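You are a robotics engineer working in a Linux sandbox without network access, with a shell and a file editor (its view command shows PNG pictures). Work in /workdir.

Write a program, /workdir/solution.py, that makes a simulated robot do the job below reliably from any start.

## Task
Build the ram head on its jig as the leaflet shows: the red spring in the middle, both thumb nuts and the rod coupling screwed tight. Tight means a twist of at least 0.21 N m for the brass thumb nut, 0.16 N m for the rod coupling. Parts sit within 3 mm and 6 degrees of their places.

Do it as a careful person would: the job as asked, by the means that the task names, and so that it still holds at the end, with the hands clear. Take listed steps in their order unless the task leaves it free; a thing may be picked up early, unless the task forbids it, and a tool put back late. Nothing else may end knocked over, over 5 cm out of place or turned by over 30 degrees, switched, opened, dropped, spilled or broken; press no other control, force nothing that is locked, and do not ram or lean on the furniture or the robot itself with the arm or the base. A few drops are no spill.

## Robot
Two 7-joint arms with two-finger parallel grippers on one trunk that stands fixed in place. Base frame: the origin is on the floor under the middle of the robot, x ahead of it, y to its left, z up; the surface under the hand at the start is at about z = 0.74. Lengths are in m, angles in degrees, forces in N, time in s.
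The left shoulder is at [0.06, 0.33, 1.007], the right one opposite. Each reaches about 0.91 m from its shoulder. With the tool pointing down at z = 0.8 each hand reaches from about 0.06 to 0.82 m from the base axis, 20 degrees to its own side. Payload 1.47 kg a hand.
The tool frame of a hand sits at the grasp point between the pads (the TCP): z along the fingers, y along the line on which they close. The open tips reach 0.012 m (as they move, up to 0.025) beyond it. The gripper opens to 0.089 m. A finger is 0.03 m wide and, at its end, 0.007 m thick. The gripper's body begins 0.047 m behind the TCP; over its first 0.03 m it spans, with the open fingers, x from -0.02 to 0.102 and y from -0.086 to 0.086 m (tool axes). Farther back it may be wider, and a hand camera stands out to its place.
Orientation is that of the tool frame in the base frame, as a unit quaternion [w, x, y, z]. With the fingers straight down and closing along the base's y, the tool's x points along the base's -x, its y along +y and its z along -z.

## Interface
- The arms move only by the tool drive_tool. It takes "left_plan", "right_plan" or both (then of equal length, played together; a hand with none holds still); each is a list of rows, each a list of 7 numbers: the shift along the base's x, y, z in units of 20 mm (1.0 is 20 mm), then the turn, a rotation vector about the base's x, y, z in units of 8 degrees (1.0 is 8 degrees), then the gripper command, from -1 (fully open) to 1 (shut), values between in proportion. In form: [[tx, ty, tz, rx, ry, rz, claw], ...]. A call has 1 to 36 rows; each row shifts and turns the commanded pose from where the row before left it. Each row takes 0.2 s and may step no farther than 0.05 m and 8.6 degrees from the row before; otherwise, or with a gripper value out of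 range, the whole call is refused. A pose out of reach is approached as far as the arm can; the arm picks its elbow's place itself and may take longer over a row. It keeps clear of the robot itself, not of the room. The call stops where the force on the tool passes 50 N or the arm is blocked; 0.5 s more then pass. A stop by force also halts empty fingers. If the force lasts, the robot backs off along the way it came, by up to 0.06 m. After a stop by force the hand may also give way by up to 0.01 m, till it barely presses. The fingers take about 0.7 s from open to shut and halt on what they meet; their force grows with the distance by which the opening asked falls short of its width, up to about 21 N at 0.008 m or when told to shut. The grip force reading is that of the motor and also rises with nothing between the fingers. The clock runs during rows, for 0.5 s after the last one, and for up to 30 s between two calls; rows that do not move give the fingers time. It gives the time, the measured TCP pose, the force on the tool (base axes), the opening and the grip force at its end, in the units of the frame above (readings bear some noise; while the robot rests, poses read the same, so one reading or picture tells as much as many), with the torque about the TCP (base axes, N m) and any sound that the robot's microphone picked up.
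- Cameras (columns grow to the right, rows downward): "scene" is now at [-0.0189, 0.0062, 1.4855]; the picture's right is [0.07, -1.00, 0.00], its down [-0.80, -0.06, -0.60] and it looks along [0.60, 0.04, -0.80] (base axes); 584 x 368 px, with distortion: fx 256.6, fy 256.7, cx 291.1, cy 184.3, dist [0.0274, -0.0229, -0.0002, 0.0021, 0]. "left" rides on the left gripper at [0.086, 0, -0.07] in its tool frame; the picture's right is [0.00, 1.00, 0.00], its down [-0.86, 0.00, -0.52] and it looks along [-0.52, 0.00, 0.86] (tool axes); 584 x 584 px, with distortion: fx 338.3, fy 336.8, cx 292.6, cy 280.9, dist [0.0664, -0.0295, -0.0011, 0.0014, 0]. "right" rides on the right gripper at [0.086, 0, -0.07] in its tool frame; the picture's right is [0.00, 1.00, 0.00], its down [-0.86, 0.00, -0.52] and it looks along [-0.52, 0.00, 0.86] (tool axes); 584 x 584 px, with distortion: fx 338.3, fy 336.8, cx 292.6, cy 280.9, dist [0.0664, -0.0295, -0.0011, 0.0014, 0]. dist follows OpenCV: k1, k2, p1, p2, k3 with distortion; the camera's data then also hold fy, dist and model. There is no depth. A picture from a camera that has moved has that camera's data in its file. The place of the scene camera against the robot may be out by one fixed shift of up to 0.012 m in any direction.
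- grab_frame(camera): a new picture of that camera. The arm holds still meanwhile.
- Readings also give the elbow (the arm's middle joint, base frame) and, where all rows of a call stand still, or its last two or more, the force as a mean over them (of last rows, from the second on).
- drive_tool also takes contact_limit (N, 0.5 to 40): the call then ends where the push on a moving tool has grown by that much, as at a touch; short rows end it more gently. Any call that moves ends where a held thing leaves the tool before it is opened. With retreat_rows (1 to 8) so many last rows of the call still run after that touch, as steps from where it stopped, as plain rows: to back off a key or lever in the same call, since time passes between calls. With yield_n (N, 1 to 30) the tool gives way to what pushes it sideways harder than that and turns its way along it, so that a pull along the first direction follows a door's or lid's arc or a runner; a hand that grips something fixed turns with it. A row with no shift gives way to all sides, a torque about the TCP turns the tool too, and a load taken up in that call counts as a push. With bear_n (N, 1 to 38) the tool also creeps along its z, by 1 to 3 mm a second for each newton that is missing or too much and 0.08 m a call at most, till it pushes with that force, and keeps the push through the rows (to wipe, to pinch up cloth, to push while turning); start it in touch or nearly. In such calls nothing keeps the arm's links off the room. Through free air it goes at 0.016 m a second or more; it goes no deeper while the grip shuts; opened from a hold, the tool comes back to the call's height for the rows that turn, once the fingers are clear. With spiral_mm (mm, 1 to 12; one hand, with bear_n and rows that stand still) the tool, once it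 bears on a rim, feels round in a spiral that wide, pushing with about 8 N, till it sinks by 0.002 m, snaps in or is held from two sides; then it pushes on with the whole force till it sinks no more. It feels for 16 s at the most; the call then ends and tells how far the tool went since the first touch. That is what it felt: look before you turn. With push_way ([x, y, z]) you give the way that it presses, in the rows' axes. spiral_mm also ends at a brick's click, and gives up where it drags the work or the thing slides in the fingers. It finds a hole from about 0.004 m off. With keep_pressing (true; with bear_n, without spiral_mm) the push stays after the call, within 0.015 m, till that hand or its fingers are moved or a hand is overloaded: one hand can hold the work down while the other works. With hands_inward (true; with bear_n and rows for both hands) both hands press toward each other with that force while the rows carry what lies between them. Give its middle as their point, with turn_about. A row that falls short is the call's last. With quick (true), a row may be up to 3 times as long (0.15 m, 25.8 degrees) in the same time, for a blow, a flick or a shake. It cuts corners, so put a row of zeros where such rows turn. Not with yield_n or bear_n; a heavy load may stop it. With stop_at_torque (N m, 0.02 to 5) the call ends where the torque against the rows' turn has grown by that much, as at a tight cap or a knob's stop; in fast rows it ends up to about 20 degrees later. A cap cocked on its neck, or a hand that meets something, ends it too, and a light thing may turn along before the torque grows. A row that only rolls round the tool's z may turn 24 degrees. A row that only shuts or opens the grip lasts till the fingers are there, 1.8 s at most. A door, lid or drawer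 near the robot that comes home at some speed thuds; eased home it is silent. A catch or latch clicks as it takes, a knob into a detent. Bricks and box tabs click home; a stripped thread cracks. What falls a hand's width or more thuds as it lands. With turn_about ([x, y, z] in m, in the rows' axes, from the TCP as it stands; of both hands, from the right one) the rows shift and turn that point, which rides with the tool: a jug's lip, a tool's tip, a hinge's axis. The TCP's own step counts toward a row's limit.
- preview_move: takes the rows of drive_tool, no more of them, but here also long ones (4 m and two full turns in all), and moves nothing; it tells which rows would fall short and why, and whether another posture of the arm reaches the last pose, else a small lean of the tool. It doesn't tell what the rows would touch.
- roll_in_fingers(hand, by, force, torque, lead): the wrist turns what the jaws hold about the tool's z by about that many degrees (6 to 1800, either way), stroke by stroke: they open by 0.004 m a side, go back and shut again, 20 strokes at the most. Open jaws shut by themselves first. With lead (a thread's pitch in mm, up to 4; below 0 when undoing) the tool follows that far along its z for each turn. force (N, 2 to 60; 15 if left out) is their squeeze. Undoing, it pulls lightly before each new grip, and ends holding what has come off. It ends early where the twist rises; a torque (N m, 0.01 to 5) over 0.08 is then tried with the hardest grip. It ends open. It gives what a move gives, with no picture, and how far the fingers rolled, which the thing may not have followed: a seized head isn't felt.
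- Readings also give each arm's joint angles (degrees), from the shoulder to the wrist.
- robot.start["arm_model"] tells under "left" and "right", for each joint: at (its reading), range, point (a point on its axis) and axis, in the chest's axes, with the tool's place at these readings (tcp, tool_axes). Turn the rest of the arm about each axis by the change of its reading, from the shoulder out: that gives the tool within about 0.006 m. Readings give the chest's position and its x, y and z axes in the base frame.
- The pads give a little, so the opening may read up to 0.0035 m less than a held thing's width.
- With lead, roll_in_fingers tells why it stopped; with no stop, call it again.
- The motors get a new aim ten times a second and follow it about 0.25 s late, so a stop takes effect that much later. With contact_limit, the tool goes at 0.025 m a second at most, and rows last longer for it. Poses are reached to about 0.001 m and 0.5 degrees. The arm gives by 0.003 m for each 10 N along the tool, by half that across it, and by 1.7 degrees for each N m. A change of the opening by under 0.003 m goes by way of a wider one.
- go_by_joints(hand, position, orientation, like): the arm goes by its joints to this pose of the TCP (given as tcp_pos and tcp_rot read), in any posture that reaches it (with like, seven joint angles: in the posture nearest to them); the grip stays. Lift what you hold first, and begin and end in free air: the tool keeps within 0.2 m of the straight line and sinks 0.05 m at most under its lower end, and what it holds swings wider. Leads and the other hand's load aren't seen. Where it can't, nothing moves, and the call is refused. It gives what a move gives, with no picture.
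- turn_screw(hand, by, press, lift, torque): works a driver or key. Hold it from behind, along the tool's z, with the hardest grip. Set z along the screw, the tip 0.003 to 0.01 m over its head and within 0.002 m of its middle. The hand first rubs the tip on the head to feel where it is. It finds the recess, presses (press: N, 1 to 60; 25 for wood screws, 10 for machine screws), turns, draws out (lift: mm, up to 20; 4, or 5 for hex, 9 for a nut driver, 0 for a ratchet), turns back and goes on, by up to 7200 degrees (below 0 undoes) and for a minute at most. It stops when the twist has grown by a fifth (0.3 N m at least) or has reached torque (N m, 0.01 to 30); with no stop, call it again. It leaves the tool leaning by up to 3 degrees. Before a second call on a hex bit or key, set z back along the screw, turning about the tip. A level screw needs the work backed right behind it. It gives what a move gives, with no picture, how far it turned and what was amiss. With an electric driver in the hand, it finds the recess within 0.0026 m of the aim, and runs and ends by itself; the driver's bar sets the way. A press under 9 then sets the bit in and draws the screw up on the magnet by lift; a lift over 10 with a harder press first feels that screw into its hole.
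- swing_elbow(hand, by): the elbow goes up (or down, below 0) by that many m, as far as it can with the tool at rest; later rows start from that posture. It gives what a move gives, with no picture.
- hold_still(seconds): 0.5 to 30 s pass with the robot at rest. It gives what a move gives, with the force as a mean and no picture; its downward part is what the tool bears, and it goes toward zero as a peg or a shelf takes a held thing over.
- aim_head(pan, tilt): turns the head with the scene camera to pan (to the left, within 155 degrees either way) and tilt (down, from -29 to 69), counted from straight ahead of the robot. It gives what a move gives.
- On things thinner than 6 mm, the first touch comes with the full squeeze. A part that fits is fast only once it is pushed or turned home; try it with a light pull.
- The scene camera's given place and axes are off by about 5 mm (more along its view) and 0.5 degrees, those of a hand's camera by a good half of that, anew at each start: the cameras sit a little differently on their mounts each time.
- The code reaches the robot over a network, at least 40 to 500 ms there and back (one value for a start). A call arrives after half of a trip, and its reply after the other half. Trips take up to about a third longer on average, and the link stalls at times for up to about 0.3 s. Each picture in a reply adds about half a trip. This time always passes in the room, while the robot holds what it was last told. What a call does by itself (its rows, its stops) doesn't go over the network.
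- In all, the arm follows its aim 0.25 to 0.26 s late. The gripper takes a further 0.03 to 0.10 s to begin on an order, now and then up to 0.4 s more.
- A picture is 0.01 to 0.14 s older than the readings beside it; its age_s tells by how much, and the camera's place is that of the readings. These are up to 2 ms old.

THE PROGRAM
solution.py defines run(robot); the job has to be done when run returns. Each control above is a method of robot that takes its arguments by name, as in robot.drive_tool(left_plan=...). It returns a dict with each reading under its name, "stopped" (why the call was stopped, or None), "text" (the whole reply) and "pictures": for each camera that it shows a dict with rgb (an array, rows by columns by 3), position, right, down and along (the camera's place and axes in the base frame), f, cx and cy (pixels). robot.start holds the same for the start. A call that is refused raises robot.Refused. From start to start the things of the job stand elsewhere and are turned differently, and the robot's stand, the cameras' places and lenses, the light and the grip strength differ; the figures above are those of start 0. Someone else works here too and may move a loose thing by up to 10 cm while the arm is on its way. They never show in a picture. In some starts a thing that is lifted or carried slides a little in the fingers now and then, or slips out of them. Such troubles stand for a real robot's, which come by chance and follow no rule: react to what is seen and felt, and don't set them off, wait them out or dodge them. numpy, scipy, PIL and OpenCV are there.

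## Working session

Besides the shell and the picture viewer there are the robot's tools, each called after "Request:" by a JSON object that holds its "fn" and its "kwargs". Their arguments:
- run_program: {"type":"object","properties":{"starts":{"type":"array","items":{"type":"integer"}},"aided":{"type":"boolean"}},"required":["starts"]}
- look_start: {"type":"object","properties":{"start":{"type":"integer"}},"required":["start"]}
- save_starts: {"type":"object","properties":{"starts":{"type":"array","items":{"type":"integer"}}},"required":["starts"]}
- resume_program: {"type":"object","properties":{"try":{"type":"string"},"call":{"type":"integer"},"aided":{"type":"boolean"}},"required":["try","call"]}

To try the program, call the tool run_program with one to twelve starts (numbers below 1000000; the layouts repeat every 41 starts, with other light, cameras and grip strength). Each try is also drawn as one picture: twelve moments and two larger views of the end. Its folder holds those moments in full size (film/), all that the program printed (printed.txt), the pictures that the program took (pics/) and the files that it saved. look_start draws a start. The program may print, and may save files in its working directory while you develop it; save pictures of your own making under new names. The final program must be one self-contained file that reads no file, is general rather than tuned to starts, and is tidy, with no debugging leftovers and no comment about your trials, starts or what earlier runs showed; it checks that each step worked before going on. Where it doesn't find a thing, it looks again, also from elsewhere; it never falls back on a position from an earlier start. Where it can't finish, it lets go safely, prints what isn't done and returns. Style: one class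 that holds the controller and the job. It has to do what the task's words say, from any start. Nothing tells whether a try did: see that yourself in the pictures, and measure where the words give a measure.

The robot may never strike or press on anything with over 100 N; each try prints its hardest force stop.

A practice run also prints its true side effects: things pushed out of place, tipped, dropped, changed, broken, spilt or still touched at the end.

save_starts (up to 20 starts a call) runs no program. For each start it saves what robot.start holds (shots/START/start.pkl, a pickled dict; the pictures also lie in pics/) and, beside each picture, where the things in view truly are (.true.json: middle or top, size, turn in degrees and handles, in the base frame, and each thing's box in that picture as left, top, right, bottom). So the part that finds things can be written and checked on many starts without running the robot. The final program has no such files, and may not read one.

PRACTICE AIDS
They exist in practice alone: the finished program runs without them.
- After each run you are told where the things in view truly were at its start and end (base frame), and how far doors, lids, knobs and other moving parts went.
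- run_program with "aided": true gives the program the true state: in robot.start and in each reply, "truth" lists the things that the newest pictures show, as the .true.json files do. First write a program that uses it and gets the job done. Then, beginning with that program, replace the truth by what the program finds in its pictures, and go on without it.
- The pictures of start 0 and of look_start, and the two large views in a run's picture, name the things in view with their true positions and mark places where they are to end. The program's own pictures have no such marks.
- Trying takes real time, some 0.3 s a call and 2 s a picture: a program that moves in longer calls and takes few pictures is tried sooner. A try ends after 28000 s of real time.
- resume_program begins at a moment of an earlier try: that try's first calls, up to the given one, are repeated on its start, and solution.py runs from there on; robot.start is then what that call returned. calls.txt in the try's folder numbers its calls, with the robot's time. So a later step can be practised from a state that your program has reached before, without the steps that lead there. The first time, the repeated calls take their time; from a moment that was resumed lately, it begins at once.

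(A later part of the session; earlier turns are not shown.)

```bash
cd /workdir/dev; cat p1_motion.py p3_plan.py
```

```text
class RamHeadBuilder:
    """The robot's controller and its job. A step that goes wrong raises RuntimeError.

    Parts and seats are records with a kind and a pose; a pose's origin is the part's foot.
    A hold is a part's pose in the tool's axes.
    """

    def __init__(self, robot):
        self.robot, self.readings = robot, robot.start
        self.camera_in_tool = {
            hand: inv(self.tool(hand)) @ self.camera_pose(robot.start["pictures"][hand]) for hand in SIDE}
        self.mount_error = {hand: np.eye(4) for hand in SIDE}
        self.opening = dict.fromkeys(SIDE, FULL_GAP)
        self.mat = {}
        self.jig, self.bench = None, BENCH_Z
        self.relief = np.full(self.grid(MM, 0.0).shape[:2], BENCH_Z, np.float32)
        self.on_mat = np.ones(self.relief.shape, bool)
        self.loose, self.seats, self.failed, self.ghosts = [], [], [], []
        self.load = None
        self.hand = None
        self.scans = 0

    @property
    def fitted(self):
        return [seat for seat in self.seats if seat.filled]

    # ------------------------------------------------------------------ moving

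    def tool(self, hand):
        w, x, y, z = self.readings[f"{hand}_tcp_rot"]
        return frame(self.readings[f"{hand}_tcp_pos"], Rotation.from_quat([x, y, z, w]).as_matrix())

    def gap(self, hand):
        return self.readings[f"{hand}_finger_gap"]

    def joints(self, hand):
        return np.array(self.readings[f"{hand}_joint angles"])

    def stance(self, hand, pose=None):
        """A tool pose, by default the present one, as x, y, z, yaw, tilt and roll.

        The yaw is counted so that going straight between stances keeps the wrist in its range.
        """
        forearm, bend, roll = self.joints(hand)[4:]
        wrist = roll + forearm * max(np.cos(np.radians(bend)), 0.0) if pose is None else 0.0
        pose = self.tool(hand) if pose is None else pose
        angles = Rotation.from_matrix(pose[:3, :3] @ DOWN).as_euler("ZYX", degrees=True)
        near = bearing(hand, pose[:3, 3]) + SIDE[hand] * (wrist + 180)
        angles[0] += 360 * round((near - angles[0]) / 360)
        return np.r_[pose[:3, 3], angles]

    @staticmethod
    def waypoints(stances, stride):
        """Tool poses along straight lines through stances, each within a row of the last."""
        way = [stances[0]]
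        for goal in stances[1:]:
            change = goal - way[-1]
            count = int(np.ceil(max(norm(change[:3]) / stride, norm(change[3:]) / 7.8, 1)))
            way += list(np.linspace(way[-1], goal, count + 1)[1:])
        return np.array([frame(stance[:3], attitude(*stance[3:])) for stance in way])

    def command(self, control, **arguments):
        """Use a control of the robot; returns why it stopped early, if it did."""
        self.readings = getattr(self.robot, control)(**arguments)
        gap = self.gap(self.load.hand) if self.load else FULL_GAP
        if gap < 4 * MM and self.load:
            self.load = None
            raise RuntimeError("the part slipped out of the fingers")
        if self.load and gap < 0.8 * self.load.gap:
            self.load.gap, self.load.hold = gap, inv(self.tool(self.load.hand)) @ raised(self.held_pose(), -12 * MM)
            raise RuntimeError("the part slid down to a thinner section")
        return self.readings["stopped"]

    def play(self, hand, steps, **options):
        """Drive a hand by steps, each a shift in m and a rotation vector in degrees."""
        claw = float(np.clip(1 - 2 * self.opening[hand] / FULL_GAP, -1, 1))
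        rows = [[*np.round(step / np.repeat([0.02, 8.0], 3), 4).tolist(), claw] for step in steps]
        for first in range(0, len(rows), 36):
            stopped = self.command("drive_tool", **{f"{hand}_plan": rows[first:first + 36]}, **options)
            if stopped:
                return stopped
        return None

    def drive(self, hand, stances, stride, **options):
        poses = self.waypoints([self.stance(hand), *stances], stride)
        turns = Rotation.from_matrix(poses[1:, :3, :3] @ np.swapaxes(poses[:-1, :3, :3], 1, 2))
        return self.play(hand, np.c_[np.diff(poses[:, :3, 3], axis=0), turns.as_rotvec(degrees=True)],
                         **options)

    def move(self, hand, *stances, stride=40 * MM):
        """Move through free air, and make sure that the hand has arrived."""
        for _ in range(2):
            stopped = self.drive(hand, stances, stride)
            if stopped:
                raise RuntimeError(f"the {hand} arm was stopped: {stopped}")
            miss, stances = self.stance(hand) - stances[-1], stances[-1:]
            if norm(miss[:3]) < 8 * MM and norm(miss[3:]) < 3:
                return
        raise RuntimeError(f"the {hand} arm fell short of its goal")

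    def feel(self, hand, goal, limit):
        """Go slowly to a pose nearby; true if a push of `limit` N ended the move."""
        here, there = self.stance(hand), self.stance(hand, goal)
        there[3] += 360 * round((here[3] - there[3]) / 360)
        return self.drive(hand, [there], 20 * MM, contact_limit=limit) is not None

    def rise(self, hand, height):
        """Go straight up to a height, unless the hand is there already."""
        stance = self.stance(hand)
        if stance[2] < height - 3 * MM:
            stance[2] = height
            self.move(hand, stance, stride=20 * MM)

    def set_fingers(self, hand, opening):
        self.opening[hand] = opening
        self.play(hand, np.zeros((1, 6)))

    def travel(self, hand, goal, opening=None):
        """Take a hand to a pose: straight up, across over all that is on the way, and down."""
        start, goal = self.stance(hand), self.stance(hand, goal)
        body = gripper_points(round(max(self.gap(hand), opening or 0.0) / MM))
        if self.load and self.load.hand == hand:
            body = np.r_[body, carry(self.load.hold, part_points(self.load.kind))]
        ground = np.maximum(cv2.dilate(self.terrain(), disc(12)), self.bench + SHAPES["punch"].height + 4 * MM)
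        middle = (start + goal) / 2
        inward = np.r_[unit(SHOULDER[hand][:2] - middle[:2]), np.zeros(4)]
        ways = []
        for pull in (0.0, 0.05, 0.12, 0.2):
            way = np.array([start, middle + pull * inward, goal])
            poses = self.waypoints(way, 20 * MM)
            cruise = (poses[:, 2, 3] - self.headroom(poses, body, [ground])[0]).max() + 8 * MM
            way[:, 2] = np.maximum(way[:, 2], cruise)
            overreach = max(0.0, -arm_reach(hand, self.waypoints(way, 20 * MM))[0].min())
            ways.append((cruise + 0.3 * pull + 20 * overreach, way))
        way = min(ways, key=lambda option: option[0])[1]
        self.rise(hand, way[0, 2])
        self.opening[hand] = self.opening[hand] if opening is None else opening
        self.move(hand, *way[1:])
        if way[2, 2] > goal[2] + 3 * MM and self.drive(hand, [goal], 20 * MM, contact_limit=8):
            raise RuntimeError(f"the {hand} hand met something on its way down")

    def park(self, hand):
        """Take a hand out of the way, and there bring its elbow back up if it has wandered."""
        side = SIDE[hand]
        self.travel(hand, frame([0.33, 0.45 * side, 1.05], attitude(90 * side, 0)))
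        if abs(self.joints(hand)[0] - PARKED_JOINTS[0]) > 35:
            with suppress(self.robot.Refused):
                self.command("go_by_joints", hand=hand, position=self.readings[f"{hand}_tcp_pos"],
                             orientation=self.readings[f"{hand}_tcp_rot"], like=PARKED_JOINTS)

    def engage(self, hand):
        """Make a hand the working one; the other gets out of its way."""
        if self.hand != hand:
            self.park(next(other for other in SIDE if other != hand))
            self.hand = hand
        if abs(self.joints(hand)[0]) > SHOULDER_WOUND:
            self.park(hand)


    # ------------------------------------------------------------------ the map of the bench

    def cells(self, points):
        """Indices into the millimetre maps for points in the base frame."""
        index = ((points[..., :2] - np.float32([AREA[0], AREA[2]])) / MM + 0.5).astype(np.int32)
        return tuple(np.clip(index[..., i], 0, size - 1) for i, size in enumerate(self.relief.shape))

    def stamp(self, heights, solids):
        """Raise a height map to the tops of some convex solids, each given by points."""
        for points in solids:
            rows, columns = self.cells(points)
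            patch = heights[rows.min():rows.max() + 1, columns.min():columns.max() + 1]
            hull = cv2.convexHull(np.c_[columns - columns.min(), rows - rows.min()])
            inside = cv2.fillConvexPoly(np.zeros(patch.shape, np.uint8), hull, 1) > 0
            patch[inside] = np.maximum(patch[inside], points[:, 2].max())
        return heights

    def solids(self, without=None):
        """The jig and the known parts as convex solids, each with the points of its top last."""
        foot = [(a * FOOT_HALF, b * FOOT_HALF, z) for z in (0.0, FOOT_TOP) for a in (1, -1) for b in (1, -1)]
        jig = [Record(kind=kind, pose=self.jig @ frame([*place, 0.0]))
               for kind, places in (("guide", HOLES[:1]), ("hole", HOLES), ("stud", STUDS)) for place in places]
        return [carry(self.jig, foot), *cylinders(jig + [p for p in self.loose + self.fitted if p is not without])]

    def terrain(self, without=None):
        """The height of everything on the bench."""
        return self.stamp(self.relief.copy(), self.solids(without))

    def map_bench(self, views):
        """Map the mat and the heights of the other things that cover it: rack, leaflet and crockery."""
        def mat_shown(height):
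            shown, seen = self.colour_votes(views, self.grid(2 * MM, self.bench + height), "mat")
            return cv2.resize(shown / (seen + 0.5), self.relief.shape[::-1])

        covered = (mat_shown(0.0) < 0.2) & (self.stamp(np.zeros_like(self.relief), self.solids()) == 0)
        covered = cv2.morphologyEx(covered.view(np.uint8), cv2.MORPH_OPEN, np.ones((41, 41))) > 0
        points = self.grid(MM, 0.0)[..., :2]
        x, y = np.moveaxis(points - self.jig[:2, 3], -1, 0)
        behind = covered & (x > FOOT_HALF + 25 * MM)
        leaflet = behind & (abs(y) < LEAFLET_HALF)
        slope = np.minimum(LEAFLET_SLOPE * (np.cumsum(leaflet, axis=0) + 10) * MM, LEAFLET_TOP)
        high = covered & (cv2.erode(mat_shown(RACK_TOP), disc(2)) < 0.05)
        heights = np.select([leaflet, behind, high, covered], [slope, CROCKERY_TOP, RACK_TOP, FLANGE_TOP])
        self.relief = (self.bench + heights).astype(np.float32)
        beyond = ~ndimage.binary_fill_holes(~covered) & ~behind
        self.on_mat = (cv2.dilate(beyond.view(np.uint8), np.ones((61, 61)))
                       | cv2.dilate(behind.view(np.uint8), np.ones((25, 25)))) == 0
        self.on_mat &= np.min([norm(points - shoulder[:2], axis=2) for shoulder in SHOULDER.values()], 0) < REACH

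    def headroom(self, tools, body, terrains):
        """For each terrain and tool pose: how far above it the lowest of some points stays."""
        tools = tools.astype(np.float32)
        points = body.astype(np.float32) @ np.swapaxes(tools[:, :3, :3], 1, 2) + tools[:, None, :3, 3]
        cells = self.cells(points)
        return [(points[..., 2] - terrain[cells]).min(1) for terrain in terrains]

    def free_spots(self, kind, terrain):
        """Roomy places on the mat, near the middle between the arms, to set a part down."""
        free = (terrain < self.bench + MM) & self.on_mat
        room = cv2.distanceTransform(free.view(np.uint8), cv2.DIST_L2, 5)[::10, ::10] * MM
        room -= SHAPES[kind].radius
        points = self.grid(MM, 0.0)[::10, ::10, :2]
        merit = np.where(room > 30 * MM, np.minimum(room, 0.09), -np.inf)
        merit -= 0.25 * norm(points - HANDOVER, axis=2)
        spots = []
        while len(spots) < 5 and merit.max() > -np.inf:
            spots.append(points.reshape(-1, 2)[merit.argmax()])
            merit[norm(points - spots[-1], axis=2) < 0.08] = -np.inf
        return spots

    # ------------------------------------------------------------------ planning

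    def surroundings(self, without=None):
        """The terrain, widened by the clearances that the gripper needs and that it likes."""
        terrain = self.terrain(without)
        return [cv2.dilate(terrain, disc(width)) for width in (2, 4, 7)]

    def rate(self, hand, tools, lift, opening, terrains):
        """The cost of working at each of some tool poses and `lift` above them; inf if it can't."""
        spares, strains = zip(*(arm_reach(hand, raised(tools, height)) for height in (0.0, lift)))
        spare = np.min(spares, 0) / MM
        cost = np.where(spare > 3, np.max(strains, 0) + 0.1 * np.maximum(18 - spare, 0), np.inf)
        able = cost < np.inf
        if able.any():
            rooms = self.headroom(tools[able], gripper_points(round(opening / MM)), terrains)
            for room, penalty in zip(rooms, (np.inf, 1.3, 0.7)):
                cost[able] += np.where(room < 1.9 * MM, penalty, 0.0)
        failures = sum(((tools[:, :3, :3] * failed[:3, :3]).sum((1, 2)) > 2.8)
                       & (norm(tools[:, :3, 3] - failed[:3, 3], axis=1) < 20 * MM) for failed in self.failed)
        return cost + 3.0 * (1 - 0.5 ** failures)

    def rate_placing(self, hand, target, grip, terrains):
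        """Tool poses that put a held part on a target, turned any way, and their costs."""
        tools = target.ends @ inv(grip.hold)
        cost = self.rate(hand, tools, target.lift, grip.width + target.play, terrains)
        if target.twist:
            cost += 0.01 * abs(wrist_turn(hand, tools)) if fit_to_screw(target.kind, grip.hold) else np.inf
        return tools, cost

    def plan(self, pose, target, terrains, bound=WORST_COST):
        """The cheapest way to take a part from a pose to a target, if it costs under a bound."""
        best = None
        hands = [hand for hand in SIDE
                 if max(apart(p[:3, 3], SHOULDER[hand]) for p in (pose, target.ends[0])) < REACH]
        poses = pose[None] if lies(pose) else pose @ TURNS
        for grip, hand in itertools.product(grips(target.kind, round(lean(pose)), round(lean(target.ends[0]))), hands):
            if grip.cost >= bound:
                break
            picks = poses @ inv(grip.hold)
            costs = grip.cost + self.rate(hand, picks, HOVER, grip.width + grip.play, terrains)
            if costs.min() >= bound:
                continue
            puts, put_costs = self.rate_placing(hand, target, grip, terrains)
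            here, there = (wrist_turn(hand, tools) for tools in (picks, puts))
            now = wrist_turn(hand, self.tool(hand)[None]) if hand == self.hand else 0.0
            costs += 0.5 * (hand != self.hand) + 0.003 * abs(here - now)
            costs = costs[:, None] + put_costs + 0.002 * abs(here[:, None] - there)
            if target.keyed:
                costs[np.subtract.outer(*map(np.arange, costs.shape)) % (len(puts) // 2) > 0] = np.inf
            if costs.min() < bound:
                i, j = np.unravel_index(costs.argmin(), costs.shape)
                bound = costs.min()
                best = Record(hand=hand, pick=picks[i], put=puts[j], grip=grip, target=target, cost=bound)
        return best

    def stopover(self, kind, spot, slant=0.0):
        """A target on the bench, where a part is let go at a slant."""
        ends = frame([*spot, self.bench]) @ TURNS @ resting(kind, 0.0, 0.0, 0.0, slant)
        return Record(kind=kind, ends=ends, lift=HOVER, play=PICK_PLAY, twist=None, keyed=False, on_jig=False)

    def detour(self, part, seat, terrains, bound):
        """The first move of a way by a stop on the bench, where another hand or grip takes over."""
        best = None
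        for spot in self.free_spots(part.kind, terrains[0]):
            stop = self.stopover(part.kind, spot)
            onward = self.plan(stop.ends[0], seat, terrains, bound - STOP_COST)
            first = onward and self.plan(part.pose, stop, terrains, bound - STOP_COST - onward.cost)
            if first:
                best, bound = first, first.cost + onward.cost + STOP_COST - 0.3
        return best

    def tip_up(self, kind, pose, spots, terrains):
        """A move that stands a part on its foot, or lays one that is upside down on its side."""
        slant = SHAPES[kind].rock if lies(pose) else 0 if stands(pose) else 105
        best = None
        for spot in spots:
            best = self.plan(pose, self.stopover(kind, spot, slant), terrains, best.cost - 0.3 if best else TIP_COST) or best
        return best

    def set_right(self, part, terrains):
        """The next move for a part that has fallen over: tip it up, or first take it into the open."""
        form, spots = SHAPES[part.kind], self.free_spots(part.kind, terrains[0])
        poses = [part.pose]
        if len(form.body) == 1 and lies(part.pose):
            poses.append(part.pose @ frame(form.height * UP, DOWN))
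        moves = [(self.tip_up(part.kind, pose, spots, terrains), pose) for pose in poses]
        move, part.pose = min(moves, key=lambda option: option[0].cost if option[0] else np.inf)
        if move or not spots or stands(part.pose):
            return move
        stop = self.stopover(part.kind, spots[0], form.fallen[0] if lies(part.pose) else 180)
        stop.ends = np.array([end for end in stop.ends if self.tip_up(part.kind, end, spots[:1], terrains)])
        return self.plan(part.pose, stop, terrains) if len(stop.ends) else None

    def make_room(self, parts):
        """A standing neighbour of some parts that can't be taken, and a move that takes it away."""
        def nearness(other):
            return min(apart(other.pose[:3, 3], part.pose[:3, 3]) for part in parts if part is not other)

        others = [other for other in self.loose if stands(other.pose) and all(other is not part for part in parts)]
        for other in sorted(others, key=nearness):
            if nearness(other) < SHAPES[other.kind].radius + 0.08:
                terrains = self.surroundings(other)
                for spot in self.free_spots(other.kind, self.terrain())[:2]:
                    move = self.plan(other.pose, self.stopover(other.kind, spot), terrains)
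                    if move:
                        return other, move
        raise RuntimeError(f"no way was found to bring a {parts[0].kind} to its seat")

    def choose(self, seat):
        """The loose part to take next for a seat, and the move to make with it."""
        astray = [part for part in self.loose if apart(part.pose[:3, 3], self.jig[:3, 3]) < FOOT_HALF]
        parts = astray or sorted((part for part in self.loose if part.kind == seat.kind),
                                 key=lambda part: apart(part.pose[:3, 3], seat.pose[:3, 3]))
        if not parts:
            raise RuntimeError(f"no loose {seat.kind} was found")
        standing = [part for part in parts if stands(part.pose) and not astray]
        best, bound = None, WORST_COST
        for part in standing:
            move = self.plan(part.pose, seat, self.surroundings(part), bound)
            if move:
                best, bound = (part, move), move.cost
        for part in standing if bound > STOP_COST + 1.5 else ():
            move = self.detour(part, seat, self.surroundings(part), bound)
            if move:
                return part, move
        for part in parts:
            move = not best and (astray or not stands(part.pose)) and self.set_right(part, self.surroundings(part))
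            if move:
                return part, move
        return best or self.make_room(parts)
```

```bash
cd /workdir/dev; cat p4_job.py
```

```text
    # ------------------------------------------------------------------ looking around

    def view_from(self, hand, eye, yaw, tilt):
        """A picture from a place, or from as near to it as the arm reaches."""
        rotation = attitude(yaw, tilt)
        goal = frame(eye - rotation @ self.camera_in_tool[hand][:3, 3], rotation)
        while arm_reach(hand, goal[None])[0][0] < 15 * MM:
            goal[:2, 3] += 10 * MM * unit(SHOULDER[hand][:2] - goal[:2, 3])
        self.engage(hand)
        self.travel(hand, goal, FULL_GAP)
        return self.look(hand)

    def view_of(self, hand, point, wrist, tilt, short):
        """A close picture of a point."""
        yaw = bearing(hand, point) + SIDE[hand] * (180 + wrist)
        sight = attitude(yaw, tilt) @ [-0.38, 0, 0.925]
        aim = point + short * unit((SHOULDER[hand] - point) * [1, 1, 0])
        return self.view_from(hand, aim + 0.2 * sight / sight[2], yaw, tilt)

    def hands(self):
        return sorted(SIDE, key=lambda hand: hand != self.hand)

    def scan(self):
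        """Pictures of the whole bench, taken from a little elsewhere each time."""
        dx, dy = 0.04 * np.sin(np.array([2.4, 4.1]) * self.scans)
        self.scans += 1
        return [self.view_from(hand, np.array([x + dx, SIDE[hand] * y + dy, 1.08]), SIDE[hand] * 180, tilt)
                for hand in self.hands() for x, y, tilt in BENCH_VIEWS]

    def survey(self):
        """Find the jig, calibrate the cameras on it, lay out its seats and find the parts."""
        views = self.scan()
        self.learn_mat(views)
        self.jig, self.loose = self.find_jig(views), []
        if self.jig is None:
            raise RuntimeError("the jig was not found")
        views += [self.view_of(hand, self.jig[:3, 3] + GUIDE_TOP * UP, *way)
                  for hand in self.hands() for way in CLOSE_VIEWS]
        self.calibrate(views)
        for kind in ("punch", "yellow spring"):
            self.accept(self.find_standing(kind, views), SURE)
        self.calibrate(views, self.loose)
        self.loose = []
        self.accept(self.find_standing("back plate", views), SURE)
        if not self.loose:
            raise RuntimeError("the back plate was not found")
        self.map_bench(views)
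        self.seats = [
            Record(kind=kind, step=step, pose=self.jig @ frame([x, y, end * MM]),
                   ends=self.jig @ frame([x, y, goal * MM]) @ TURNS,
                   entry=(entry - goal) * MM, release=(release - goal) * MM,
                   lift=max((entry + 22) * MM, STUD_TOP + 15 * MM) - goal * MM,
                   play=SEAT_PLAY, twist=twist, keyed=kind == "back plate", on_jig=True,
                   filled=False, tight=False, patience=PATIENCE)
            for step, (kind, places, end, goal, entry, release, twist) in enumerate(STEPS) for x, y in places]
        self.search(views)

    def search(self, views):
        """List the loose parts afresh. What doesn't stand on the mat is looked for from close by."""
        self.loose = []
        for kinds in (["back plate"], PARTS):
            self.set_aside(views)
            self.accept([part for kind in kinds if self.missing(kind) for part in self.find_standing(kind, views)], SURE)
        due = [seat for seat in self.undone() if seat.step == self.undone()[0].step and not seat.filled]
        if due and self.missing(due[0].kind):
            self.inspect(due)
        found = []
        for place, radius in self.hiding_places(self.set_aside(views)):
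            lost = [kind for kind in PARTS if self.missing(kind)]
            if lost:
                hand = min(SIDE, key=lambda h: apart(place, SHOULDER[h]) - 0.1 * (h == self.hand))
                close = self.set_aside([self.view_of(hand, place, *way) for way in CLOSE_VIEWS[:3]])
                found += [part for kind in lost for part in self.find_anyhow(kind, place, radius, close)]
                self.accept(found, SURE)
        self.accept(found, LIKELY)

    def seen_height(self, seat, view):
        """How far above its seat a view shows a part, or None if it shows none there."""
        form = SHAPES[seat.kind]
        floor = seat.pose[2, 3] + max(form.face[2] - 12 * MM, 0.0)
        travel = (seat.release if seat.twist else 0.0) / 2
        freedoms = self.level_freedoms(1.2 * MM, 0.6 * MM) + [(slide(UP), travel + 4 * MM, MM)]
        pose, score = self.fit(seat.kind, raised(seat.pose, travel), [view], freedoms, floor)
        height = pose[2, 3] - seat.pose[2, 3]
        there = (score > 0.3 and self.colour_share(seat.kind, pose, [view]) > 0.4
                 and apart(pose[:3, 3], seat.pose[:3, 3]) < 2.5 * MM and -4 * MM < height < 2 * travel + 2.8 * MM)
        return height if there else None

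    def inspect(self, seats):
        """See which of some seats hold their parts, looking from other sides where in doubt."""
        top = np.r_[self.jig[:2, 3], max(seat.pose[2, 3] + SHAPES[seat.kind].height for seat in seats)]
        for way in [None] + CLOSE_VIEWS[:3]:
            view = self.view_of(self.hand, top, *way) if way else self.look(self.hand)
            heights = [self.seen_height(seat, view) for seat in seats]
            for seat, height in zip(seats, heights):
                if height is not None:
                    seat.filled, seat.height = True, height
            seats = [seat for seat, height in zip(seats, heights)
                     if height is None or seat.tight and height > 2.5 * MM]
            if not seats:
                return True
        for seat in seats:
            seat.filled, seat.tight = seat.filled and seat.tight and seat.height > 2.5 * MM, False
        return False

    def exposed(self):
        """The fitted parts that no later part covers."""
        return [seat for seat in self.fitted if not any(
            other.step > seat.step and apart(other.pose[:3, 3], seat.pose[:3, 3]) < SHAPES[other.kind].radius
            for other in self.fitted)]

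    # ------------------------------------------------------------------ handling a part

    def pick(self, part, move):
        """Look closely at a part and take it; returns where it is to end, or None if it has moved."""
        hand, grip = move.hand, move.grip
        self.engage(hand)
        self.travel(hand, raised(move.pick, HOVER), grip.width + grip.play)
        view = self.look(hand)
        pose, score = self.fit_resting(part.kind, part.pose, [view], 12 * MM)
        if score < (0.33 if lies(pose) else 0.25) or self.colour_share(part.kind, pose, [view]) < 0.4:
            self.ghosts.append(part.pose[:3, 3])
            raise RuntimeError(f"the {part.kind} is not where it was seen")
        grasp, part.pose = pose @ inv(part.pose) @ move.pick, pose
        if apart(grasp[:3, 3], move.pick[:3, 3]) > 4 * MM:
            return None
        for height in (20 * MM, 0.0):
            if self.feel(hand, raised(grasp, height), 6):
                raise RuntimeError(f"the fingers met something beside the {part.kind}")
        self.set_fingers(hand, 0.0)
        if not -3.5 * MM < self.gap(hand) - grip.width < 2.5 * MM:
            self.set_fingers(hand, grip.width + grip.play)
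            raise RuntimeError(f"the fingers did not shut on the {part.kind}")
        if part.kind != "back plate":
            pose = grasp @ grip.hold
        # The pads centre the part between them and set it parallel to themselves.
        hold = inv(self.tool(hand)) @ pose
        middle, axis = carry(hold - grip.hold, SHAPES[part.kind].middle), hold[:3, 2]
        hold = nudge(hold, np.r_[-middle[1] * LEFT, (grip.hold[1, 2] - axis[1]) * np.cross(axis, LEFT)],
                     carry(hold, SHAPES[part.kind].middle))
        self.load = Record(kind=part.kind, hand=hand, hold=hold, width=grip.width, gap=self.gap(hand))
        self.loose = [other for other in self.loose if other is not part]
        return move.put @ inv(grasp) @ pose

    def held_pose(self):
        return self.tool(self.load.hand) @ self.load.hold

    def check_hold(self):
        """Look at the part in the fingers; true if it has slid there, which is then noted."""
        hand, kind = self.load.hand, self.load.kind
        view = self.look(hand)
        across = self.tool(hand)[:3, 1]
        (_, unmoved), (pose, score) = (
            self.fit(kind, self.held_pose(), [view], [(slide(np.cross(UP, across)), along * MM, MM),
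                                                      (slide(UP), down * MM, MM), (swivel(across), angle, 0.04)])
            for along, down, angle in ((1.5, 1.5, 0.04), (3, 14, 0.44)))
        slid = score > max(unmoved + 0.08, 0.2)
        if slid:
            self.load.hold = inv(self.tool(hand)) @ pose
        return slid

    def lower(self, end, height, limit):
        """Bring the held part to a height over an end pose; true if a touch came first."""
        held = self.held_pose()
        miss = Rotation.from_matrix(end[:3, :3] @ held[:3, :3].T).as_rotvec()[2]
        change = np.r_[end[:3, 3] + height * UP - held[:3, 3], miss * UP]
        return self.feel(self.load.hand, nudge(self.tool(self.load.hand), change, held[:3, 3]), limit)

    def insert(self, seat, end):
        """Feel the held part into its hole or onto its stud, deep enough to be let go."""
        hand = self.load.hand

        def height():
            return self.held_pose()[2, 3] - end[2, 3]

        if any(self.lower(end, seat.entry + above * MM, 5) for above in (22, 11)):
            return False
        across = self.tool(hand)[:3, 1]
        for x, y, angle in PROBES:
            if angle and not seat.keyed:
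                continue
            aim = nudge(end, np.r_[MM * (x * np.cross(UP, across) + y * across), np.radians(angle) * UP], end[:3, 3])
            self.lower(aim, seat.entry + 3 * MM, 8)
            self.lower(aim, -MM, 4)
            for _ in range(2):
                if seat.release < height() < seat.entry - 5 * MM:
                    self.feel(hand, raised(self.tool(hand), -height() - MM), 8)
            if height() < seat.release:
                return True
        # A punch is held so far from its foot that the spiral would tip it in the fingers.
        if seat.kind != "punch":
            self.lower(end, seat.entry + 3 * MM, 8)
            self.lower(end, -MM, 4)
            self.play(hand, np.zeros((3, 6)), bear_n=7, spiral_mm=4, push_way=[0, 0, -1])
        return height() < seat.release

    def place(self, target, end):
        """Bring the held part to its end pose on a target and let go, or screw it on."""
        hand, kind = self.load.hand, self.load.kind
        opening = self.load.width + target.play
        self.travel(hand, raised(end, target.lift) @ inv(self.load.hold))
        if self.check_hold():
            tool = end @ inv(self.load.hold)
            if (self.rate(hand, tool[None], target.lift, opening, self.surroundings())[0] == np.inf
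                    or target.twist and not fit_to_screw(kind, self.load.hold)):
                raise RuntimeError(f"the {kind} has slid too far in the fingers")
            self.move(hand, self.stance(hand, raised(tool, target.lift)))
        if not target.on_jig:
            if not self.lower(end, 12 * MM, 4):
                self.lower(end, -3 * MM, 3)
            self.loose.append(Record(kind=kind, pose=settled(kind, end, self.bench)))
        elif self.insert(target, end):
            target.filled = True
        else:
            raise RuntimeError(f"the {kind} would not go down at its place")
        tool, self.load = end @ inv(self.load.hold), None
        if target.twist:
            self.screw(target, hand, tool[2, 3])
        else:
            self.set_fingers(hand, opening)
        self.rise(hand, tool[2, 3] + target.lift)

    def put_away(self):
        """Set the held part down on a free spot, standing if the way it is held allows."""
        kind, terrains = self.load.kind, self.surroundings()
        slants = (0, SHAPES[kind].rock, *SHAPES[kind].fallen, 105)
        for slant, spot in itertools.product(slants, self.free_spots(kind, terrains[0])):
            stop = self.stopover(kind, spot, slant)
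            costs = self.rate_placing(self.load.hand, stop, self.load, terrains)[1]
            if costs.min() < 3.0:
                return self.place(stop, stop.ends[costs.argmin()])
        raise RuntimeError(f"there is no place to set the {kind} down")

    # ------------------------------------------------------------------ screwing

    def measure_twist(self, hand, enough):
        """Turn on in small steps with a full grip; returns the highest twist that lasted."""
        opening, axis, twists = self.opening[hand], self.tool(hand)[:3, 2], [0.0, 0.0]
        self.set_fingers(hand, 0.0)
        best = 0.0
        while len(twists) < 24 and best < enough:
            self.play(hand, [np.r_[0, 0, 0, 1.7 * axis]])
            twists.append(-np.dot(self.readings[f"{hand}_wrist_torque"], axis))
            best = max(best, np.mean(twists[-3:]))
        self.set_fingers(hand, opening)
        return best

    def screw(self, seat, hand, bottom):
        """Run the part between the fingers down its thread, until its twist is measured as tight.

        `bottom` is the height of the TCP when the part is on its seat.
        """
        twists = []
        for _ in range(9):
            stopped = self.command("roll_in_fingers", hand=hand, by=1800, force=60,
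                                   lead=THREAD_PITCH_MM, torque=seat.twist + 0.04)
            self.opening[hand] = self.gap(hand)
            if stopped and "twist" not in stopped:
                raise RuntimeError(f"screwing the {seat.kind} was stopped: {stopped}")
            height = self.tool(hand)[2, 3] - bottom
            if stopped or height < 0.5 * MM:
                twists.append(self.measure_twist(hand, seat.twist + 0.035))
                if twists[-1] > seat.twist and height > 3.5 * MM:
                    twists = []
                    self.command("roll_in_fingers", hand=hand, by=-360, force=60, lead=-THREAD_PITCH_MM)
                elif max(twists) > seat.twist + (0.02 if len(twists) < 3 else 0.0):
                    seat.tight = True
                    return
        raise RuntimeError(f"the {seat.kind} did not come tight")

    def screw_on(self, seat):
        """Go back to a part that sits loosely on its thread, and screw it tight."""
        move = self.plan(seat.pose, seat, self.surroundings(seat))
        if not move:
            raise RuntimeError(f"no grip was found on the loose {seat.kind}")
        hand, above = move.hand, raised(move.put, seat.lift)
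        self.engage(hand)
        self.travel(hand, above, move.grip.width + move.grip.play)
        if self.feel(hand, raised(move.put, max(seat.height, 0.0)), 6):
            raise RuntimeError(f"the fingers met something beside the {seat.kind}")
        self.screw(seat, hand, move.put[2, 3])
        self.rise(hand, above[2, 3])

    # ------------------------------------------------------------------ the job

    def undone(self):
        return [seat for seat in self.seats if not seat.filled or seat.twist and not seat.tight]

    def advance(self):
        """Make one move toward filling the next seat, and check it."""
        seat = self.undone()[0]
        if seat.filled:
            self.screw_on(seat)
        else:
            part, move = self.choose(seat)
            try:
                end = self.pick(part, move)
                if end is not None:
                    self.place(move.target, end)
            except RuntimeError:
                self.failed += [move.pick, move.put]
                raise
        if seat.filled:
            step_done = all(other.step > seat.step for other in self.undone())
            if not self.inspect(self.exposed() if step_done else [seat]):
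                raise RuntimeError("a part is not seen on its seat")

    def recover(self):
        """After a setback: set down what is held, and see afresh where everything is."""
        if self.load:
            self.put_away()
        if self.exposed():
            self.inspect(self.exposed())
        self.search(self.scan())

    def withdraw(self):
        """Let go of anything that is still held, and take both hands clear."""
        for action in (self.put_away, *[partial(self.park, hand) for hand in self.hands()]):
            try:
                if self.load or action != self.put_away:
                    action()
            except (RuntimeError, self.robot.Refused) as trouble:
                print(f"While withdrawing: {trouble}")
            if self.load:
                hand, self.load = self.load.hand, None
                self.set_fingers(hand, self.gap(hand) + PICK_PLAY)

    def build(self):
        """Fill the seats in the leaflet's order, recovering from setbacks as long as it helps."""
        unsure = False
        while self.undone() or not self.seats:
            if self.seats:
                self.undone()[0].patience -= 3 if unsure else 1
            if self.undone()[0].patience < 0 if self.seats else self.scans >= 3:
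                break
            try:
                if not self.seats:
                    self.survey()
                elif unsure:
                    self.recover()
                if self.undone():
                    self.advance()
                unsure = False
            except (RuntimeError, self.robot.Refused) as trouble:
                print(f"Setback: {trouble}")
                unsure = True
        self.withdraw()
        left = [f"{seat.kind} ({'not tight' if seat.filled else 'not fitted'})" for seat in self.undone()]
        if not self.seats:
            print("Not done: the jig could not be located, so nothing was built.")
        else:
            print(f"Not done: {', '.join(left)}." if left else "The ram head is built.")


def run(robot):
    RamHeadBuilder(robot).build()
```

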